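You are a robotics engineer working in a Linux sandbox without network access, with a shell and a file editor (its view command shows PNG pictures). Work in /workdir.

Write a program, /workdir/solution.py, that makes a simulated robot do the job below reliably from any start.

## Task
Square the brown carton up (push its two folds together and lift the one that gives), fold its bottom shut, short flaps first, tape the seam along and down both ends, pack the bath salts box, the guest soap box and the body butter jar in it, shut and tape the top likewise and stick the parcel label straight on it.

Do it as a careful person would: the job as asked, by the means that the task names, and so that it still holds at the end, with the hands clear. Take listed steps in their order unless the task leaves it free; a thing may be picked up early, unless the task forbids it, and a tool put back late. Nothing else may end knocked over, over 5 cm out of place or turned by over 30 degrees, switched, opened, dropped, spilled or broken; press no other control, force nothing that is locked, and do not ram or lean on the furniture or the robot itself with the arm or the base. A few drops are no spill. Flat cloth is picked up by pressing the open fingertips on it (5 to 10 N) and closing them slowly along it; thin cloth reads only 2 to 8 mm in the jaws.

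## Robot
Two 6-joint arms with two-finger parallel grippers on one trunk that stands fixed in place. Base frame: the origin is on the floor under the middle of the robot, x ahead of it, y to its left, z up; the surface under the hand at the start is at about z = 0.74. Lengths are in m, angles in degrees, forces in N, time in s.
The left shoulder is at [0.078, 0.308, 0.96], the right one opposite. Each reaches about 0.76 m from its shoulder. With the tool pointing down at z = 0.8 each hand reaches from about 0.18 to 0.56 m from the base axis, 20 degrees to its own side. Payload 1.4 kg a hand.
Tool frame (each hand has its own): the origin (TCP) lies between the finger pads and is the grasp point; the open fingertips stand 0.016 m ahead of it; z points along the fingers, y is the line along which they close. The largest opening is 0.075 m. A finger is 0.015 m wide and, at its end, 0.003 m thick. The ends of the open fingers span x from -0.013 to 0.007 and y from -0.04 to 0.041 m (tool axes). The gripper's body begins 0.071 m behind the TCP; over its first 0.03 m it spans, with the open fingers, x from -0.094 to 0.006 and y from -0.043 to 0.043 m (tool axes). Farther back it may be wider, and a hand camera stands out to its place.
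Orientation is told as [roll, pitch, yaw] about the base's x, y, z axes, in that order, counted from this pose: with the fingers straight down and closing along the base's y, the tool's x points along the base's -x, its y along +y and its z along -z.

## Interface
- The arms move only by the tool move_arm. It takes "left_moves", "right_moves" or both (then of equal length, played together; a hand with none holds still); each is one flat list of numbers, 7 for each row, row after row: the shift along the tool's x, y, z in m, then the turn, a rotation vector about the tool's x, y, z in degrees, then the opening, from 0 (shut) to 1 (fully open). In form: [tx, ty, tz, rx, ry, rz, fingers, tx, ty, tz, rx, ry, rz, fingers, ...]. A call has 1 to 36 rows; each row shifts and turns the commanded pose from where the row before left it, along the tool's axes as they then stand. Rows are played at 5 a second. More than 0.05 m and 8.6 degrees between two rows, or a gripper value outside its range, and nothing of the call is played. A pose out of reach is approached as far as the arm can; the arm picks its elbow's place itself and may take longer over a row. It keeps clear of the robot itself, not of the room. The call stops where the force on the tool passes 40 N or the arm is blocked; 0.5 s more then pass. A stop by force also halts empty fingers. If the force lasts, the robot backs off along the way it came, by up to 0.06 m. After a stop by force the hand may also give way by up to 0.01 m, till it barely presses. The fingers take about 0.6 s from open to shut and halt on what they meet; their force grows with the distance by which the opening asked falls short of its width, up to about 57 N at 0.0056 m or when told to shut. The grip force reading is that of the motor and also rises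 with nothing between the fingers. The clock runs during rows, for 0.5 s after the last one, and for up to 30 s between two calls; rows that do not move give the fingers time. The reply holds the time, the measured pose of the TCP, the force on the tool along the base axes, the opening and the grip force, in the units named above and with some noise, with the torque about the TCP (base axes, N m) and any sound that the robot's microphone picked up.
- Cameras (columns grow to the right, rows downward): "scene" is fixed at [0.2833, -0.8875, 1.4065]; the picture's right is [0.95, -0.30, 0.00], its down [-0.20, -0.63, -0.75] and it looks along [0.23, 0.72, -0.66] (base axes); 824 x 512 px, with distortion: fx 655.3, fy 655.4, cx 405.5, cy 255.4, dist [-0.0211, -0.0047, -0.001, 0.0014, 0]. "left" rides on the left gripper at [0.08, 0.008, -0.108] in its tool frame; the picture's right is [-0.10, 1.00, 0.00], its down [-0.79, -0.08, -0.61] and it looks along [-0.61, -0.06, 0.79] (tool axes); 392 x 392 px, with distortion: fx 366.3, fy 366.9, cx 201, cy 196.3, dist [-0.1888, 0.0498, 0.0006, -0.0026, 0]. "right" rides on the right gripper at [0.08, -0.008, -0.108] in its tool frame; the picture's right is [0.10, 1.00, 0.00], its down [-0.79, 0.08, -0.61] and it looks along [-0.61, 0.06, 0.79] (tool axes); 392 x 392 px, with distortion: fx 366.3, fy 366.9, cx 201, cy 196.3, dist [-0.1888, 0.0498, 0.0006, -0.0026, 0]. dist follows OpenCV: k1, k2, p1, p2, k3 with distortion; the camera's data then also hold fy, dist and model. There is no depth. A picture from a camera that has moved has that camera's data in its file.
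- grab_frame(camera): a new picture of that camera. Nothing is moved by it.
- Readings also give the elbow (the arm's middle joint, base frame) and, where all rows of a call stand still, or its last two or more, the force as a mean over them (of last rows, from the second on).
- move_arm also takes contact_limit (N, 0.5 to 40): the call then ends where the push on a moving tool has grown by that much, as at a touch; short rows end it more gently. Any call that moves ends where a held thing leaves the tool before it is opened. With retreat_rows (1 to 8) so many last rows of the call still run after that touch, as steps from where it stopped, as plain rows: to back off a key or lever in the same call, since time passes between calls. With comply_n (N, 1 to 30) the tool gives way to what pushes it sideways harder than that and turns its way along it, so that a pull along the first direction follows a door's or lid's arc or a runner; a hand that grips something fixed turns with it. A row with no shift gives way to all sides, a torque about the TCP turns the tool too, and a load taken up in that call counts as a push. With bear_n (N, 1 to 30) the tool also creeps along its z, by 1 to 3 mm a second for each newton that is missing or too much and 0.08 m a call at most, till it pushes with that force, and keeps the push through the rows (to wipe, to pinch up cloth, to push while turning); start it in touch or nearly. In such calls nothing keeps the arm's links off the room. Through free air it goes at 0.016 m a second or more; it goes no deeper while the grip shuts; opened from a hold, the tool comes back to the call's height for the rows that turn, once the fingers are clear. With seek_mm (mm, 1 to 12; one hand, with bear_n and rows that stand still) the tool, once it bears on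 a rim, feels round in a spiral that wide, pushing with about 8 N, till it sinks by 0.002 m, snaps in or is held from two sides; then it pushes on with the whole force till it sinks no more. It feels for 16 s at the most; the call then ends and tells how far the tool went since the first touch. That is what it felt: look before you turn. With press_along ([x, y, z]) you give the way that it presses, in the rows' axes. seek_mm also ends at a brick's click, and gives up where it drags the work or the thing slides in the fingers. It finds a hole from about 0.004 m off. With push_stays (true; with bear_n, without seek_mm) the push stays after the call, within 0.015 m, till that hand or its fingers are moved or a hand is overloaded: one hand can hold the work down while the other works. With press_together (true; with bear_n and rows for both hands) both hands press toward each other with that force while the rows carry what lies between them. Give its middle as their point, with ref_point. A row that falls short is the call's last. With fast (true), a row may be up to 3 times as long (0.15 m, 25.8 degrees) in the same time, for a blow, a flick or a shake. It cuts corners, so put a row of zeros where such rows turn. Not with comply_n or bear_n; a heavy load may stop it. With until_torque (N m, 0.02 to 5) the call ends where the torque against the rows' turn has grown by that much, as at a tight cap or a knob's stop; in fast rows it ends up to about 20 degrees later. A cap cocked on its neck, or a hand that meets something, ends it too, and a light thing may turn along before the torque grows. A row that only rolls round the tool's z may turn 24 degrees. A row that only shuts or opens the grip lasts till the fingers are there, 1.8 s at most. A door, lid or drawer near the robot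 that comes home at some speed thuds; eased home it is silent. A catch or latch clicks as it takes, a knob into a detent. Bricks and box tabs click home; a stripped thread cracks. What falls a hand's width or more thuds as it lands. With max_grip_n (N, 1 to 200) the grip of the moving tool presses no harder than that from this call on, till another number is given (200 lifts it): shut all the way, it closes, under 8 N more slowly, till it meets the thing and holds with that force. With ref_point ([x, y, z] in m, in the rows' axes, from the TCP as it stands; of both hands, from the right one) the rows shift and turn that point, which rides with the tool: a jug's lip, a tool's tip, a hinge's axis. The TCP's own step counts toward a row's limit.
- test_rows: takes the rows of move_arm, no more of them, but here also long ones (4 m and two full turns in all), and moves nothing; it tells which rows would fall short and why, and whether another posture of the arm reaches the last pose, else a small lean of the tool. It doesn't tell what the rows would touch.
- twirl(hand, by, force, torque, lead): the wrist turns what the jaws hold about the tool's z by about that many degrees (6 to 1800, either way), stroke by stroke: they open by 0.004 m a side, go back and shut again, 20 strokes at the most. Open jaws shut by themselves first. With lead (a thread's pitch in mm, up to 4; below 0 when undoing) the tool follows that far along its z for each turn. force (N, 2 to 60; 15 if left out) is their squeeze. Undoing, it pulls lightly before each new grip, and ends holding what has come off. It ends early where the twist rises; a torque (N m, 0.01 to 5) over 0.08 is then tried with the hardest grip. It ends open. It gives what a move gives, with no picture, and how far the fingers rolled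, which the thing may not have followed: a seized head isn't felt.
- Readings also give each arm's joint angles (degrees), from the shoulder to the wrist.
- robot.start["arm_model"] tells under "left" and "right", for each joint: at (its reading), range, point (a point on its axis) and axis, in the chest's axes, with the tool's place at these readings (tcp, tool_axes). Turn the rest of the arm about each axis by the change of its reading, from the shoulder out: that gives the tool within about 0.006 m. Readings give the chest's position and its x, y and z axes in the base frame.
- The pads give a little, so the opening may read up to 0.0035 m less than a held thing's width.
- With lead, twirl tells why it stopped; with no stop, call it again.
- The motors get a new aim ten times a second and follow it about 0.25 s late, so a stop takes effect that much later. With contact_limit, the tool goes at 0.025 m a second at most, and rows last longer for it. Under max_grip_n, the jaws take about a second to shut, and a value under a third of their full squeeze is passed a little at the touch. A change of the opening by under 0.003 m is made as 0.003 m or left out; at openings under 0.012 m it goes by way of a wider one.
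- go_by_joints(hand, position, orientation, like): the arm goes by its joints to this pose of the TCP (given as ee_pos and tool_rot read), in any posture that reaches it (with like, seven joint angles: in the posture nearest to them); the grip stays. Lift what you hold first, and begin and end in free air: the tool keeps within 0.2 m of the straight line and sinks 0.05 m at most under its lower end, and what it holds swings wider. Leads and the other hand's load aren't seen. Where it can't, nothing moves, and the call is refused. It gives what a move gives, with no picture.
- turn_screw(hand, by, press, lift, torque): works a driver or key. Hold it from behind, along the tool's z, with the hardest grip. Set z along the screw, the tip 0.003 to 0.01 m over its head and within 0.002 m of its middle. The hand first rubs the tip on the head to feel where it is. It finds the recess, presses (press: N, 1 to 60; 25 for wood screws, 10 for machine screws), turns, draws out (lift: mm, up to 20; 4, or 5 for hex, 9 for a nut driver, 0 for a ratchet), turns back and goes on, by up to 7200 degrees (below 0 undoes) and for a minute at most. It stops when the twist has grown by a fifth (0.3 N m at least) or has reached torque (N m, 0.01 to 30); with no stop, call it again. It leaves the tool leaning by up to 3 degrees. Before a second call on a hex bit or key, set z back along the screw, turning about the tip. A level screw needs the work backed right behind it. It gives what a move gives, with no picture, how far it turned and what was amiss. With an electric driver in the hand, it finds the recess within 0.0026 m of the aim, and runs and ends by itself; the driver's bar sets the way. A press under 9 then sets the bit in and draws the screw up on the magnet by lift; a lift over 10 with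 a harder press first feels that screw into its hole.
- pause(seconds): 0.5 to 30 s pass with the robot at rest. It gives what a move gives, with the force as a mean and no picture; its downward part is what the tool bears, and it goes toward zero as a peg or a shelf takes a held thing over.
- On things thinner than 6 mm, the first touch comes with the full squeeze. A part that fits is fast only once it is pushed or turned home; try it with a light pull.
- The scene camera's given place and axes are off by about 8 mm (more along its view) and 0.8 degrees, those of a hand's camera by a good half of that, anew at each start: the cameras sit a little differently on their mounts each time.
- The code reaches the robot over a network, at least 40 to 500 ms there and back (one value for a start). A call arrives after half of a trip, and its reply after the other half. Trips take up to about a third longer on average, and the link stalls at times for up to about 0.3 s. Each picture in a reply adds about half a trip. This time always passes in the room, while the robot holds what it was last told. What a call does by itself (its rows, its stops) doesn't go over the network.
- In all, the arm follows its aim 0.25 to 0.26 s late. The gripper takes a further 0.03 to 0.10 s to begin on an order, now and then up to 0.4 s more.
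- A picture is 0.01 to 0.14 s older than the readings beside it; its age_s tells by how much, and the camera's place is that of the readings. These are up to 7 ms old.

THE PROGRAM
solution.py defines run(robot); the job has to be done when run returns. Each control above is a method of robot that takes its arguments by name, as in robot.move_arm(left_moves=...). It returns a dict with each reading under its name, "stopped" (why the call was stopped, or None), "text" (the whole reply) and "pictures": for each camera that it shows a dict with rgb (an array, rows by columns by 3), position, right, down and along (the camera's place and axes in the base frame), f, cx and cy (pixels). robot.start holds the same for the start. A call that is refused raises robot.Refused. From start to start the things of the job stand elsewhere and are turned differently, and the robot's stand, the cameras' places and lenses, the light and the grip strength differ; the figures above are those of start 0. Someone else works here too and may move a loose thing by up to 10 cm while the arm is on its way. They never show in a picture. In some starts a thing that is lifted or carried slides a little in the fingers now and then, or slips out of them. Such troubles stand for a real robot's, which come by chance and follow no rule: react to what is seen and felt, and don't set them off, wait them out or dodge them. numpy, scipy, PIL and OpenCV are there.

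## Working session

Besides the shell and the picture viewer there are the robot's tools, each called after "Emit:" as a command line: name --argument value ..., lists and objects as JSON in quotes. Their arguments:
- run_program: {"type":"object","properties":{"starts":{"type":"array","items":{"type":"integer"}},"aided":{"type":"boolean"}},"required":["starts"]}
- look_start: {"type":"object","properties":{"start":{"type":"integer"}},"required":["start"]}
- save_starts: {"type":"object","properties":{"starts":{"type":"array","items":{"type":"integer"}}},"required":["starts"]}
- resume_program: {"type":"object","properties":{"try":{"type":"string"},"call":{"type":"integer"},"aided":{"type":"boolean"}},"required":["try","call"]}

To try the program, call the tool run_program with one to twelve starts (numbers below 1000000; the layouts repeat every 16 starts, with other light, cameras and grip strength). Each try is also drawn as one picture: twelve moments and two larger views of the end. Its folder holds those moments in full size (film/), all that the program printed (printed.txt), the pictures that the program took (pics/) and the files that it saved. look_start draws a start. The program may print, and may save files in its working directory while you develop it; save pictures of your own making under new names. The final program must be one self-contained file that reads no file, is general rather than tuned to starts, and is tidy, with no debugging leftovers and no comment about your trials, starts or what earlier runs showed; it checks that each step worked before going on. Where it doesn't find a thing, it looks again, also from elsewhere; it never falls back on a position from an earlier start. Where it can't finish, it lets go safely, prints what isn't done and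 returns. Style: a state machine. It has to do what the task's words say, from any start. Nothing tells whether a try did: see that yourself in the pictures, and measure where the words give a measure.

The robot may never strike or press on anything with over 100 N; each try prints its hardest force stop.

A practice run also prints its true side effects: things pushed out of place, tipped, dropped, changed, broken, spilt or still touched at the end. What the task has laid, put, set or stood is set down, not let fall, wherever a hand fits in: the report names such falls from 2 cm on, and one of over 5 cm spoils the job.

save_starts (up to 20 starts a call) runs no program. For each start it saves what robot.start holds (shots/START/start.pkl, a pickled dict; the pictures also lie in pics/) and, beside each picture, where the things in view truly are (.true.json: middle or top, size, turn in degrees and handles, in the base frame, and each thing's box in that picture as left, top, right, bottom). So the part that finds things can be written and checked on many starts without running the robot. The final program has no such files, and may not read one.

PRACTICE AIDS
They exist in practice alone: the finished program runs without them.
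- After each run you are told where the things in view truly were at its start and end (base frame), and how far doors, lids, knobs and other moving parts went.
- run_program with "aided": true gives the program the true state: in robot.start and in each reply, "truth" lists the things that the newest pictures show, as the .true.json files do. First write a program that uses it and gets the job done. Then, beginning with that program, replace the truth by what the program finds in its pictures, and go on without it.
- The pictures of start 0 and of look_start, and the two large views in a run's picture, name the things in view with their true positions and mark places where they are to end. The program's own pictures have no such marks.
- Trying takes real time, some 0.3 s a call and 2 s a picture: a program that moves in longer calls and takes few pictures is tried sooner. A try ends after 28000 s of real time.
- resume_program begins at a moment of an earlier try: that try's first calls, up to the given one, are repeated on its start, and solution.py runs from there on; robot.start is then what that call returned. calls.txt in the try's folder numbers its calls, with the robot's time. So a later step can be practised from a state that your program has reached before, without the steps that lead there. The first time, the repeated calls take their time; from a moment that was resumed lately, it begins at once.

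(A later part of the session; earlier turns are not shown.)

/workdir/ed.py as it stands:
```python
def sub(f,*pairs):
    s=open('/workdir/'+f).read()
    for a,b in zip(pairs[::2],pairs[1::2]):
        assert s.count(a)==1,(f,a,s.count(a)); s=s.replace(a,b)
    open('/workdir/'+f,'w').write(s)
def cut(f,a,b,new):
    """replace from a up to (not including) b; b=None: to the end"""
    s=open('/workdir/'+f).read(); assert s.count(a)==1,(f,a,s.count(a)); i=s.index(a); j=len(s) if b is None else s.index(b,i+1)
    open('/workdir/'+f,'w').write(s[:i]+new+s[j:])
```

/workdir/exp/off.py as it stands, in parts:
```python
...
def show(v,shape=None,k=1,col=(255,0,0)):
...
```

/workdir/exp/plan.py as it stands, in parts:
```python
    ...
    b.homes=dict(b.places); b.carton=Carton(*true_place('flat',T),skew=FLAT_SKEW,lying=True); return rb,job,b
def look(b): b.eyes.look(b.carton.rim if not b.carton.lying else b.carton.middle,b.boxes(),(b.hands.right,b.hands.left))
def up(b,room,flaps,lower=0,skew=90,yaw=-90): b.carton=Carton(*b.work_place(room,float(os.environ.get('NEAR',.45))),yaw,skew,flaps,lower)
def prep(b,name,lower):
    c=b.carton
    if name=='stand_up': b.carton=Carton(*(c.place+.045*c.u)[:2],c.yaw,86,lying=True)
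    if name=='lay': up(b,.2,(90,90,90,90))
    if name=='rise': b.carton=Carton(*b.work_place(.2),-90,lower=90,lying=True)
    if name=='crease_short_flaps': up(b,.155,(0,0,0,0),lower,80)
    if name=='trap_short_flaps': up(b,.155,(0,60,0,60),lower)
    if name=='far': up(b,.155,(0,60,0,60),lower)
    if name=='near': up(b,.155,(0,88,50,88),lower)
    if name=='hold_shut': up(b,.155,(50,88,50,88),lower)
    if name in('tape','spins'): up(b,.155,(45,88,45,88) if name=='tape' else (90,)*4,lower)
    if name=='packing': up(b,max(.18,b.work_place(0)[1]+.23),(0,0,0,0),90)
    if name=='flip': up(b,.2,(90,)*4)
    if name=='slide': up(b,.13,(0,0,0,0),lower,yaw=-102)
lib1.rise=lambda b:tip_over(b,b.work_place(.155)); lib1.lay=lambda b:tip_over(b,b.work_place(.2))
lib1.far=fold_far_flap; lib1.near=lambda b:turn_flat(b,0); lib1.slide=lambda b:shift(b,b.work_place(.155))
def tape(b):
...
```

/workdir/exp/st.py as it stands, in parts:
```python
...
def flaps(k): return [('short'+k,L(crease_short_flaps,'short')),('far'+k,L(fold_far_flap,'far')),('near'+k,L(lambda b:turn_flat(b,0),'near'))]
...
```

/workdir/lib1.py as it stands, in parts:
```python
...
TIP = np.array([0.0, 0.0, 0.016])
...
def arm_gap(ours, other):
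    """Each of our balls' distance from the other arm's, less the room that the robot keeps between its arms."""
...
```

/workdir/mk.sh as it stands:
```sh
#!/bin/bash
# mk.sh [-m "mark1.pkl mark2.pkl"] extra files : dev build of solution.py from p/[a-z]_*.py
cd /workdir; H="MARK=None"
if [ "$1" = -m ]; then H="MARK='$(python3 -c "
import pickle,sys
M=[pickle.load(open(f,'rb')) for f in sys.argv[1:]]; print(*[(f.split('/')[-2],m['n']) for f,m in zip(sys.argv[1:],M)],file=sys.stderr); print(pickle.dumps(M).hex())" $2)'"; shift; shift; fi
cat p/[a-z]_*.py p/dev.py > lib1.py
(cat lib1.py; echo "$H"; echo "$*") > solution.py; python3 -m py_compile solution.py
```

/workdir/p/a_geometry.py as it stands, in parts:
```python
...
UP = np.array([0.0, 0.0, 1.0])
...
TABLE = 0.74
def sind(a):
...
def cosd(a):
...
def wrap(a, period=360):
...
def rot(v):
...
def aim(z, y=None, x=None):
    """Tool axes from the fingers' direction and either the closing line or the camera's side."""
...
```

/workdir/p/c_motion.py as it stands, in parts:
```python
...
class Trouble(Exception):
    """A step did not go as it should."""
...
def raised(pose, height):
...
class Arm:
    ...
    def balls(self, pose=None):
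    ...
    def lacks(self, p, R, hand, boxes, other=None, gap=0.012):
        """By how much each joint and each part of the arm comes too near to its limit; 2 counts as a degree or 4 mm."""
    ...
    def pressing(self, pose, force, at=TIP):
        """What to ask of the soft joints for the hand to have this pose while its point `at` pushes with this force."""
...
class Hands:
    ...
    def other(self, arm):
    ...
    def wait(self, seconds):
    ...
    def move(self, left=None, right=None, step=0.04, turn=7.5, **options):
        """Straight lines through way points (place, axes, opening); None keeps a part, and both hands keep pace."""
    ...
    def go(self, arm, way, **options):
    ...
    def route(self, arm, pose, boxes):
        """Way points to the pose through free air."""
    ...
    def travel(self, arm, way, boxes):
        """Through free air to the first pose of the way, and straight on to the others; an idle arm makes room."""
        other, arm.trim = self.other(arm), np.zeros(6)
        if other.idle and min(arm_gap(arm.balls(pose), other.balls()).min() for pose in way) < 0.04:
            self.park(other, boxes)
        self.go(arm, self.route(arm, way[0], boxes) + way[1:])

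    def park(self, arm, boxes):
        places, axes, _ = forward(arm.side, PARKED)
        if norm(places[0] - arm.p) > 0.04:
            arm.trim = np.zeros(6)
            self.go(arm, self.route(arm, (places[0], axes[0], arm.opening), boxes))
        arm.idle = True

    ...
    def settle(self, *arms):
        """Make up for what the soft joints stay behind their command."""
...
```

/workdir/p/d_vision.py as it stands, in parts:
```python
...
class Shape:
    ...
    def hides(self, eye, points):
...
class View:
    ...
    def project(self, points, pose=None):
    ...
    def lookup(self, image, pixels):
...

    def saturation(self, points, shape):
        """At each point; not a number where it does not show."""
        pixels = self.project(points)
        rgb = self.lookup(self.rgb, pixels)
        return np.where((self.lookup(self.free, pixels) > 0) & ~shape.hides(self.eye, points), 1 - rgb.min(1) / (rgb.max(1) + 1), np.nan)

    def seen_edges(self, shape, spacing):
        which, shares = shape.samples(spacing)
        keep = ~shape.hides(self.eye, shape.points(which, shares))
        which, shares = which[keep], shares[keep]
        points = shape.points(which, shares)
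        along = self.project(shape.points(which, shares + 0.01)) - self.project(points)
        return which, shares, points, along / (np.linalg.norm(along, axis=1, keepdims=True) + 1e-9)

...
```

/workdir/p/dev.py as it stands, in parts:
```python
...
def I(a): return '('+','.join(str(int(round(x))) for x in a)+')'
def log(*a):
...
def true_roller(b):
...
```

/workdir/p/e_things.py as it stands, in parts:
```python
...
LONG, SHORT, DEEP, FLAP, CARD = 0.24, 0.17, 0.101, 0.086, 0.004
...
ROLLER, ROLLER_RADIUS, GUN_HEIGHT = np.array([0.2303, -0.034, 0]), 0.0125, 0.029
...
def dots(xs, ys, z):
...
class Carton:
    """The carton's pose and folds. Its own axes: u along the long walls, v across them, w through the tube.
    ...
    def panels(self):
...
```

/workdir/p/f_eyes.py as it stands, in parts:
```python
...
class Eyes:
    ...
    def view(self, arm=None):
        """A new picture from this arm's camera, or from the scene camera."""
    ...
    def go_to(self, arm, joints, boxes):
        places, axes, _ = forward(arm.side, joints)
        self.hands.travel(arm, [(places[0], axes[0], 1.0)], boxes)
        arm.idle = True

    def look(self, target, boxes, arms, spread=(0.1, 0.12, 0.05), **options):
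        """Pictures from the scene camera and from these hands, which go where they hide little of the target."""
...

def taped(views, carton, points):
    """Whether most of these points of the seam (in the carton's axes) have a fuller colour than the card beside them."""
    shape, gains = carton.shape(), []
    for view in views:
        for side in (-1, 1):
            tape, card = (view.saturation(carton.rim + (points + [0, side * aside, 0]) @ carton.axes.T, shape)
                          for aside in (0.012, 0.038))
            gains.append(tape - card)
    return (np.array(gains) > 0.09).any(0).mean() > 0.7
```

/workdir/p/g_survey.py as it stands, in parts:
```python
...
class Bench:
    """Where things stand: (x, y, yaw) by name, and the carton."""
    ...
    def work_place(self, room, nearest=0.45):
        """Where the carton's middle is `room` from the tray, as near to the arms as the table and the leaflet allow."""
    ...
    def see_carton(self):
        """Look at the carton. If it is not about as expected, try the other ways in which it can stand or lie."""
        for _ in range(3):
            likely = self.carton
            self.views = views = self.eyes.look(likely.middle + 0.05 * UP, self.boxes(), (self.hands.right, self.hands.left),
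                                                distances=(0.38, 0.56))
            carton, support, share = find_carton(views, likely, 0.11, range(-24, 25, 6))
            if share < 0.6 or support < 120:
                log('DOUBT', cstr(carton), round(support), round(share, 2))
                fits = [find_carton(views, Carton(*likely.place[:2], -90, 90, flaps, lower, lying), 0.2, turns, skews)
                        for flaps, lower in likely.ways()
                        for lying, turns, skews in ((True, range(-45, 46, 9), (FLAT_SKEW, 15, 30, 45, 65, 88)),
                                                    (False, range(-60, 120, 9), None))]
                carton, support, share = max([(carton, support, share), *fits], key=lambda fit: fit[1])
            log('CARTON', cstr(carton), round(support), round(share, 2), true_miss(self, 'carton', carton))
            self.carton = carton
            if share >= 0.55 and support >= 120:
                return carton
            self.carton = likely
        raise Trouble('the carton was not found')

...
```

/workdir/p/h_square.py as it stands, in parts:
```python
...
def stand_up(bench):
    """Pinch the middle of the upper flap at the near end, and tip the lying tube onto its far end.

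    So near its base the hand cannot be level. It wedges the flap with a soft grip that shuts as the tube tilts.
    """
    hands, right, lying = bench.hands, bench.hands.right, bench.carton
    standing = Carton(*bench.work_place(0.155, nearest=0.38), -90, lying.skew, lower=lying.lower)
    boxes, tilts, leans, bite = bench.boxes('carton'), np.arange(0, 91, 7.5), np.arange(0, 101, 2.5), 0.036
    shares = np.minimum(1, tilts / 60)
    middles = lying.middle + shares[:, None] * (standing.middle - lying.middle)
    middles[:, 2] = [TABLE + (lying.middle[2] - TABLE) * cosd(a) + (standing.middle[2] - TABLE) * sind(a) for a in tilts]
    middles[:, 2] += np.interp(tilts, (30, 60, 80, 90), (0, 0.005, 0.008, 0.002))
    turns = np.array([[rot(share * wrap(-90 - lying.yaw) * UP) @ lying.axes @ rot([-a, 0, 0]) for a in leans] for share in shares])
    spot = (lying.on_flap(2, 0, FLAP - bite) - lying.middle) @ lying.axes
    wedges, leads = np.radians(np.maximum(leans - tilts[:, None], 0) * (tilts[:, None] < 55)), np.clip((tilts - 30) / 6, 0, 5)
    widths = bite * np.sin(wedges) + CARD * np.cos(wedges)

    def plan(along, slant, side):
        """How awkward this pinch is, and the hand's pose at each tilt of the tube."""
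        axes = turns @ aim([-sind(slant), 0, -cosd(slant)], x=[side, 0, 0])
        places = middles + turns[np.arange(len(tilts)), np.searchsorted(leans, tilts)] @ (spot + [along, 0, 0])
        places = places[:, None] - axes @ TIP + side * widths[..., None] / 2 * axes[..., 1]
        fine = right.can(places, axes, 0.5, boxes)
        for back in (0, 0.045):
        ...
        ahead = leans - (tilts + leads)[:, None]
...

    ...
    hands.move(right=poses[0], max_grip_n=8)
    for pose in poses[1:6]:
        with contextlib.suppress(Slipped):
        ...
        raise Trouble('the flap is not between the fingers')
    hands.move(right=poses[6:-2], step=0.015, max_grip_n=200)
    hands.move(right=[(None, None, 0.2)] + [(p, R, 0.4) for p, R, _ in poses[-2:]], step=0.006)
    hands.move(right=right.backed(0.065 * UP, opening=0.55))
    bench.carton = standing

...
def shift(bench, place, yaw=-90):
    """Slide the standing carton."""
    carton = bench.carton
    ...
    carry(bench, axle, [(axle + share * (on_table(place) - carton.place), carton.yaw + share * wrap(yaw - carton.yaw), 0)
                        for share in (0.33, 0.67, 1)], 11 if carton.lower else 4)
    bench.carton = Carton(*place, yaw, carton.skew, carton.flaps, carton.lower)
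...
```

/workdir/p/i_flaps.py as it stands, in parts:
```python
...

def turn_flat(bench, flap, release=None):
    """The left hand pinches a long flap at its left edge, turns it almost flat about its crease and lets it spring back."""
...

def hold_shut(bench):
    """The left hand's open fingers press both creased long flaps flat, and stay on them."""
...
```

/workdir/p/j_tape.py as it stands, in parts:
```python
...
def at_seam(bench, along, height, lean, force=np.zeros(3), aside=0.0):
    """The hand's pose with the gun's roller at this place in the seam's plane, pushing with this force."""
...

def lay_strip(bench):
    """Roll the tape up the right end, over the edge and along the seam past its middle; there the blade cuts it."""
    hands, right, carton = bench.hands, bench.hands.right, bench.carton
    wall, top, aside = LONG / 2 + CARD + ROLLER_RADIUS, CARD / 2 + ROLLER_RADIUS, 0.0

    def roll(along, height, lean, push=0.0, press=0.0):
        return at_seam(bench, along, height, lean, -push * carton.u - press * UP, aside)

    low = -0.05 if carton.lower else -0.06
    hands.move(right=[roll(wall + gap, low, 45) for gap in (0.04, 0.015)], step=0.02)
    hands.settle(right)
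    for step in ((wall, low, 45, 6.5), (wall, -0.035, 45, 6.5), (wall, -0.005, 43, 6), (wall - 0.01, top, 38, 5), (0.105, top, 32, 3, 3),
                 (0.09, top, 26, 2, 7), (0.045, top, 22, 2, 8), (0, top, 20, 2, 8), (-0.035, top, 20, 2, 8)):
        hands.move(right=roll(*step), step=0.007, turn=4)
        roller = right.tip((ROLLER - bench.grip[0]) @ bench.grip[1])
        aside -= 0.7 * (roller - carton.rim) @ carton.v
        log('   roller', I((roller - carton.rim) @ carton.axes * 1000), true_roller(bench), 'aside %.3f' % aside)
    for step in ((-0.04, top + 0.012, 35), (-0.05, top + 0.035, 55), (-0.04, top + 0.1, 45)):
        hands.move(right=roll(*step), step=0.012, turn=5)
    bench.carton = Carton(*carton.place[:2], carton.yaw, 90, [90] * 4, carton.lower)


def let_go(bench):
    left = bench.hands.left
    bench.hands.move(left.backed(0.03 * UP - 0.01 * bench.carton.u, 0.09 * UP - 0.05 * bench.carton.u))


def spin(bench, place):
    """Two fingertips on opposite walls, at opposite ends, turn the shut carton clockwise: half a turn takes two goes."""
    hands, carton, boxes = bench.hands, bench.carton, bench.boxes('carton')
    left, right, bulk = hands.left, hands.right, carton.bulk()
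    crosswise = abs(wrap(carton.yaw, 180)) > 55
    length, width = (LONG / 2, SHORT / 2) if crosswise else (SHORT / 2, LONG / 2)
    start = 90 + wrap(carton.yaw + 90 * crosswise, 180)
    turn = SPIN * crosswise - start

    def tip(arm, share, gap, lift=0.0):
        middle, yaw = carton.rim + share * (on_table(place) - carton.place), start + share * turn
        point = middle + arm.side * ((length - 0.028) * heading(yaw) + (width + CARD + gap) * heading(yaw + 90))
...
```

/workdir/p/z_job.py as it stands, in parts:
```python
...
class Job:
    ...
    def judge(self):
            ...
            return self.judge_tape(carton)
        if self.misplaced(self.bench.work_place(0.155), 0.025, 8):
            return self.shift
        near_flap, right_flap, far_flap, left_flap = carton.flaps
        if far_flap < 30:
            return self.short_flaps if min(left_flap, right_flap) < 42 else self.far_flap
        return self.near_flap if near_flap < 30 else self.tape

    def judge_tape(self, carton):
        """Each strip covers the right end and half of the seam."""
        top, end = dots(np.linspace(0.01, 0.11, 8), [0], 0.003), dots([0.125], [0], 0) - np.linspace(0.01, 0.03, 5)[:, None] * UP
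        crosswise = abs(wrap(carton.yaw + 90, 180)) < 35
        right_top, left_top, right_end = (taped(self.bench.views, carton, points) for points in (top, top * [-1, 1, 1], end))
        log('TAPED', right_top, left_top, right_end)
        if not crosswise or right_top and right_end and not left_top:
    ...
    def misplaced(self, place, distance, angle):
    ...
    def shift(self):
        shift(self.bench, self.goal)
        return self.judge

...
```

```bash
cd /workdir && python3 - <<'E'
from ed import *
cut('p/d_vision.py','    def saturation(self','    def seen_edges','''    def redness(self, points, shape):
        """The log of red over blue at each point; not a number where it does not show."""
        pixels = self.project(points)
        red, _, blue = self.lookup(cv2.GaussianBlur(self.rgb, (0, 0), 1), pixels).T + 4
        return np.where((self.lookup(self.free, pixels) > 0) & ~shape.hides(self.eye, points), np.log(red / blue), np.nan)

''')
cut('p/f_eyes.py','def taped(views',None,'''def tape_share(views, carton, points):
    """The share of these points of the seam (in the carton's axes) that are more orange than the card beside them."""
    shape = carton.shape()

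    def redness(view, aside):
        return view.redness(carton.rim + (points + [0, aside, 0]) @ carton.axes.T, shape)

    gains = np.array([redness(view, 0.012 * side) - redness(view, 0.038 * side) for view in views for side in (-1, 1)])
    return (gains > np.where(points[:, 2] < 0, 0.075, 0.25)).any(0).mean()


''')
sub('p/g_survey.py','(False, range(-60, 120, 9), None))]','(False, range(-60, 120, 9), [90] if lower else (60, 75, 90)))]')
cut('p/j_tape.py','def lay_strip','def let_go','''def lay_strip(bench):
    """Roll the tape up the right end, over the edge and along the seam past its middle; there the blade cuts it.

    The soft wrist makes the roller jump as it passes the edge, so it is eased over and then brought back to the edge.
    """
    hands, right, carton = bench.hands, bench.hands.right, bench.carton
    wall, top, low = LONG / 2 + CARD + ROLLER_RADIUS, CARD / 2 + ROLLER_RADIUS, -0.05 if carton.lower else -0.06
    offset = np.zeros(2)

    def roll(along, height, lean, push=0.0, press=0.0):
        """Gives where the roller has got to."""
        hands.move(right=at_seam(bench, along + offset[0], height, lean, -push * carton.u - press * UP, offset[1]), step=0.007, turn=4)
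        roller = (right.tip((ROLLER - bench.grip[0]) @ bench.grip[1]) - carton.rim) @ carton.axes
        offset[1] -= 0.6 * roller[1] * bool(push or press)
        log('   roller', I(roller * 1000), true_roller(bench))
        return roller

    hands.move(right=[at_seam(bench, wall + gap, low, 45) for gap in (0.04, 0.015)], step=0.02)
    hands.settle(right)
    offset[0] = np.clip(roll(wall, low, 45, 6.5)[0] - wall, -0.012, 0.012)
    for height in (-0.035, -0.015):
        roll(wall, height, 44, 6)
    for height in np.arange(-0.004, 0.025, 0.004):
        if roll(wall, height, 42, 4.5)[0] < wall + offset[0] - 0.014:
            break
    else:
        raise Trouble('the roller does not pass the edge')
    roll(0.108, top, 38, 0, 2)
    if roll(0.108, top, 32, 0, 7)[2] < top - 0.012:
        raise Trouble('the roller has slipped off the edge')
    for step in ((0.085, top, 26), (0.04, top, 22), (0, top, 20), (-0.04, top, 20)):
        roll(*step, 1, 8)
    hands.move(right=[at_seam(bench, along, top + height, lean) for along, height, lean in
                      ((-0.045, 0.012, 35), (-0.05, 0.035, 55), (-0.04, 0.1, 45))], step=0.012, turn=5)
    bench.carton = Carton(*carton.place[:2], carton.yaw, 90, [90] * 4, carton.lower)


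''')
cut('p/z_job.py','        top, end = dots','        log(\'TAPED','''        top, end = dots(np.linspace(0.006, 0.114, 13), [0], 0.003), [0.125, 0, 0] - np.linspace(0.01, 0.035, 6)[:, None] * UP
        crosswise = abs(wrap(carton.yaw + 90, 180)) < 35
        right_top, left_top, right_end = (tape_share(self.bench.views, carton, points) > least
                                          for points, least in ((top, 0.95), (top * [-1, 1, 1], 0.6), (end, 0.8)))
''')
# standing up: the lower edge is at its place before the tube tips over it
cut('p/h_square.py','    shares = np.minimum(1, tilts / 60)','    spot = (lying','''    shares = np.minimum(1, tilts / 60)
    turns = np.array([[rot(share * wrap(-90 - lying.yaw) * UP) @ lying.axes @ rot([-a, 0, 0]) for a in leans] for share in shares])
    heel = np.array([0, TABLE - lying.middle[2], -DEEP / 2 - FLAP])
    first, last = lying.middle + lying.axes @ heel, standing.middle + standing.axes @ heel
    heels = first + shares[:, None] * (last - first) + np.interp(tilts, (25, 50, 60, 68), (0, 0.005, 0.005, 0.002))[:, None] * UP
    tubes = turns[np.arange(len(tilts)), np.searchsorted(leans, tilts)]
''')
sub('p/h_square.py',"places = middles + turns[np.arange(len(tilts)), np.searchsorted(leans, tilts)] @ (spot + [along, 0, 0])","places = heels + tubes @ (spot - heel + [along, 0, 0])",
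'''    hands.move(right=poses[6:-2], step=0.015, max_grip_n=200)
    hands.move(right=[(None, None, 0.2)] + [(p, R, 0.4) for p, R, _ in poses[-2:]], step=0.006)
''','''    held = 9 + sum(gives[9:11] >= tilts[9:11])
    hands.move(right=poses[6:held], step=0.015, max_grip_n=200)
    hands.move(right=[(None, None, 0.15)] + [(p, R, 0.3) for p, R, _ in poses[held:]], step=0.006)
''','''    """Slide the standing carton."""''','''    """Slide the standing carton, once it is braced by a shut end or by its folded short flaps."""''',
"11 if carton.lower else 4)","11 if carton.lower else 6)")
cut('p/i_flaps.py','def turn_flat','def hold_shut','''def on_long_flap(carton, flap, angle, slant, opening=0.0, back=0.0):
    """The left hand's pose with its fingers round the left edge of a long flap that is folded by this angle."""
    middle, axes, _, depth = carton.wall(flap)
    outward = (axes @ rot([angle, 0, 0]))[:, 2]
    R = aim(cosd(slant) * carton.u - sind(slant) * outward, x=-outward)
    point = middle + depth / 2 * UP + 0.058 * outward - (LONG / 2 - 0.027) * carton.u
    return point - R @ (TIP + [0, 0, back]), R, opening


def pinch_long_flap(bench, flap, later, alone=True):
    """Gives the fingers' slant, which is chosen to suit the later (carton, angle) too."""
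    hands, left, carton, boxes = bench.hands, bench.hands.left, bench.carton, bench.boxes('carton')
    start, opening = carton.flaps[flap], 0.8 if alone else 0.5

    def lack(slant):
        poses = [on_long_flap(each, flap, angle, slant) for each, angle in later] + [on_long_flap(carton, flap, start, slant, back=0.05)]
        return sum(left.lacks(p, R, left.shape(0.5), boxes).sum() for p, R, _ in poses) + 0.1 * abs(slant - 15)

    slant = min(range(0, 46, 5), key=lack)
    hands.travel(left, [on_long_flap(carton, flap, start, slant, opening, 0.05)], boxes + carton.panels())
    (bench.confirm_carton if alone else hands.settle)(left)
    hands.move(on_long_flap(carton, flap, start, slant, opening), step=0.015)
    hands.move((None, None, 0.0), max_grip_n=200)
    if not 0.001 < left.width < 0.008:
        raise Trouble('the long flap is not between the fingers')
    return slant


def drag(bench, place):
    """Slide the open tube by its near flap; between two hands it would fold up."""
    carton, angle = bench.carton, bench.carton.flaps[0]
    way = [Carton(*(carton.place[:2] + share * (place - carton.place[:2])), carton.yaw + share * wrap(-90 - carton.yaw, 180),
                  carton.skew, carton.flaps, carton.lower) for share in np.linspace(0, 1, 5)]
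    slant = pinch_long_flap(bench, 0, [(each, angle) for each in way])
    bench.hands.move([raised(on_long_flap(each, 0, angle, slant), 0.003) for each in way], step=0.012, turn=4)
    bench.carton = way[-1]
    bench.hands.settle(bench.hands.left)
    bench.hands.move([on_long_flap(way[-1], 0, angle, slant, 0.5, back) for back in (0, 0, 0.05)], step=0.015)


def turn_flat(bench, flap, release=None):
    """The left hand pinches a long flap, turns it almost flat about its crease and lets it spring back."""
    hands, left, carton, start = bench.hands, bench.hands.left, bench.carton, bench.carton.flaps[flap]
    slant = pinch_long_flap(bench, flap, [(carton, angle) for angle in np.linspace(start, 85, 7)], alone=not release)

    def pinch(angle, press=0.0, opening=0.0, back=0.0):
        return left.pressing(on_long_flap(carton, flap, angle, slant, opening, back), -press * UP)

    hands.move(pinch(start, 5))
    if release:
        hands.move(right=release)
    for angle in np.linspace(start, 86, 2 + int(86 - start) // 12)[1:]:
        hands.move(pinch(angle, 5), turn=5)
    hands.wait(2)
    hands.move([pinch(angle, (angle - 46) / 6) for angle in (70, 58, 46)])
    hands.move([pinch(46, 0, 0.4, back) for back in (0, 0, 0.05)], step=0.015)
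    carton.flaps[flap] = 46


''')
sub('p/z_job.py','''        if self.misplaced(self.bench.work_place(0.155), 0.025, 8):
            return self.shift
        near_flap, right_flap, far_flap, left_flap = carton.flaps
''','''        near_flap, right_flap, far_flap, left_flap = carton.flaps
        if self.misplaced(self.bench.work_place(0.155), 0.02 if far_flap < 30 else 0.04, 8):
            return self.shift
''','''        shift(self.bench, self.goal)
''','''        carton = self.bench.carton
        (shift if carton.lower or carton.flaps[0] > 30 else drag)(self.bench, self.goal)
''')
sub('exp/plan.py',"lib1.far=fold_far_flap;","lib1.Bench.confirm=lambda *a:None; lib1.Bench.confirm_carton=lambda b,*a:b.hands.settle(*a); lib1.Eyes.glance=lambda *a:None; lib1.true_roller=lambda b:''\nlib1.dragging=lambda b:drag(b,b.work_place(.155))\nlib1.far=fold_far_flap;",
"    if name=='slide':","    if name=='dragging': b.carton=Carton(*(b.work_place(.155,.38)+[[.03,.03],[-.02,-.03]][lower]),[-100,-80][lower],84)\n    if name=='slide':","def look(b): b.eyes.look(b.carton.rim if not b.carton.lying else b.carton.middle,b.boxes(),(b.hands.right,b.hands.left))","def look(b): b.eyes.look(b.carton.middle+.05*UP,b.boxes(),(b.hands.right,b.hands.left),distances=(.38,.56))")
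sub('p/h_square.py','Slide the standing carton, once it is braced by a shut end or by its folded short flaps.','Slide the standing carton, once it is braced by a shut end or by its folded flaps.')
E
./mk.sh; python3 -W ignore exp/plan.py stand_up,dragging:0,dragging:1 2>&1 | cut -c1-150
```

```text
stand_up
  0 grasp [ 0.02 30.   -1.  ] (45,40,35,38,40,40,48,58,65,72,80,82,80) 64 3s
  1 grasp [ 0.02 30.   -1.  ] (20,22,20,22,30,40,48,58,65,72,80,80,80) 51 3s
  2 grasp [ 0 18  1] (38,35,45,50,50,50,48,58,65,72,80,80,78) 60 3s
  3 grasp [  0 -12   1] (32,28,22,22,30,40,48,58,65,72,75,75,75) 62 3s
  4 grasp [ 0.02 30.   -1.  ] (45,45,55,60,60,60,60,58,65,72,80,88,92) 69 3s
  5 grasp [ 0.02 30.   -1.  ] (42,40,35,38,40,40,48,58,65,72,80,85,82) 61 3s
  6 #10arms-5 grasp [ -0.02 -12.     1.  ] (42,20,15,22,30,40,48,58,65,72,75,75,78) 61 2s
  7 grasp [  0 -12   1] (38,28,20,22,30,40,48,58,65,72,78,78,78) 55 3s
  8 grasp [ 0.02 30.   -1.  ] (38,35,32,28,35,40,48,58,65,72,80,82,80) 55 3s
  9 grasp [ 0.02 30.   -1.  ] (18,8,15,22,30,40,48,58,65,72,80,82,82) 42 3s
  10 grasp [ 0.02 30.   -1.  ] (52,55,62,65,65,65,62,60,65,72,80,88,92) 80 3s
  11 grasp [ 0.02 30.   -1.  ] (32,32,30,28,32,40,48,58,65,72,80,82,82) 48 3s
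  12 grasp [ 0.02 30.   -1.  ] (18,8,15,22,30,40,48,58,65,72,80,82,82) 42 3s
  13 grasp [ 0 18 -1] (20,10,15,22,30,40,48,58,65,72,78,78,75) 58 3s
  14 grasp [ 0.02 30.   -1.  ] (30,30,28,22,30,40,48,58,65,72,80,80,80) 53 3s
  15 grasp [ 0.02 30.   -1.  ] (30,30,28,22,30,40,48,58,65,72,80,80,80) 53 3s
dragging:0
dragging:1
```

```bash
cd /workdir && python3 - <<'E'
from ed import *
sub('p/h_square.py',"first + shares[:, None] * (last - first)","first + shares[:, None] ** 1.6 * (last - first)",
"for pose in poses[1:6]:","for pose in poses[1:8]:","poses[6:held]","poses[8:held]")
sub('p/c_motion.py',"""        if other.idle and min(arm_gap(arm.balls(pose), other.balls()).min() for pose in way) < 0.04:
""","""        if other.idle:
""")
sub('p/f_eyes.py',"""        self.hands.travel(arm, [(places[0], axes[0], 1.0)], boxes)
""","""        arm.trim = np.zeros(6)
        self.hands.go(arm, self.hands.route(arm, (places[0], axes[0], 1.0), boxes))
""")
E
./mk.sh; python3 -W ignore exp/plan.py stand_up 2 4 6 10 2>&1 | cut -c1-150
```

```text
stand_up
  2 grasp [ 0 18  1] (38,32,28,25,35,40,48,58,65,72,80,80,78) 55 2s
  4 grasp [ 0.02 30.   -1.  ] (45,40,35,30,40,42,48,58,65,72,80,88,92) 61 2s
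  6 grasp [ -0.02 -12.     1.  ] (42,28,22,25,30,40,48,58,65,72,75,75,78) 62 2s
  10 grasp [ 0.02 30.   -1.  ] (52,45,48,50,50,52,52,58,65,72,80,88,92) 74 2s
```

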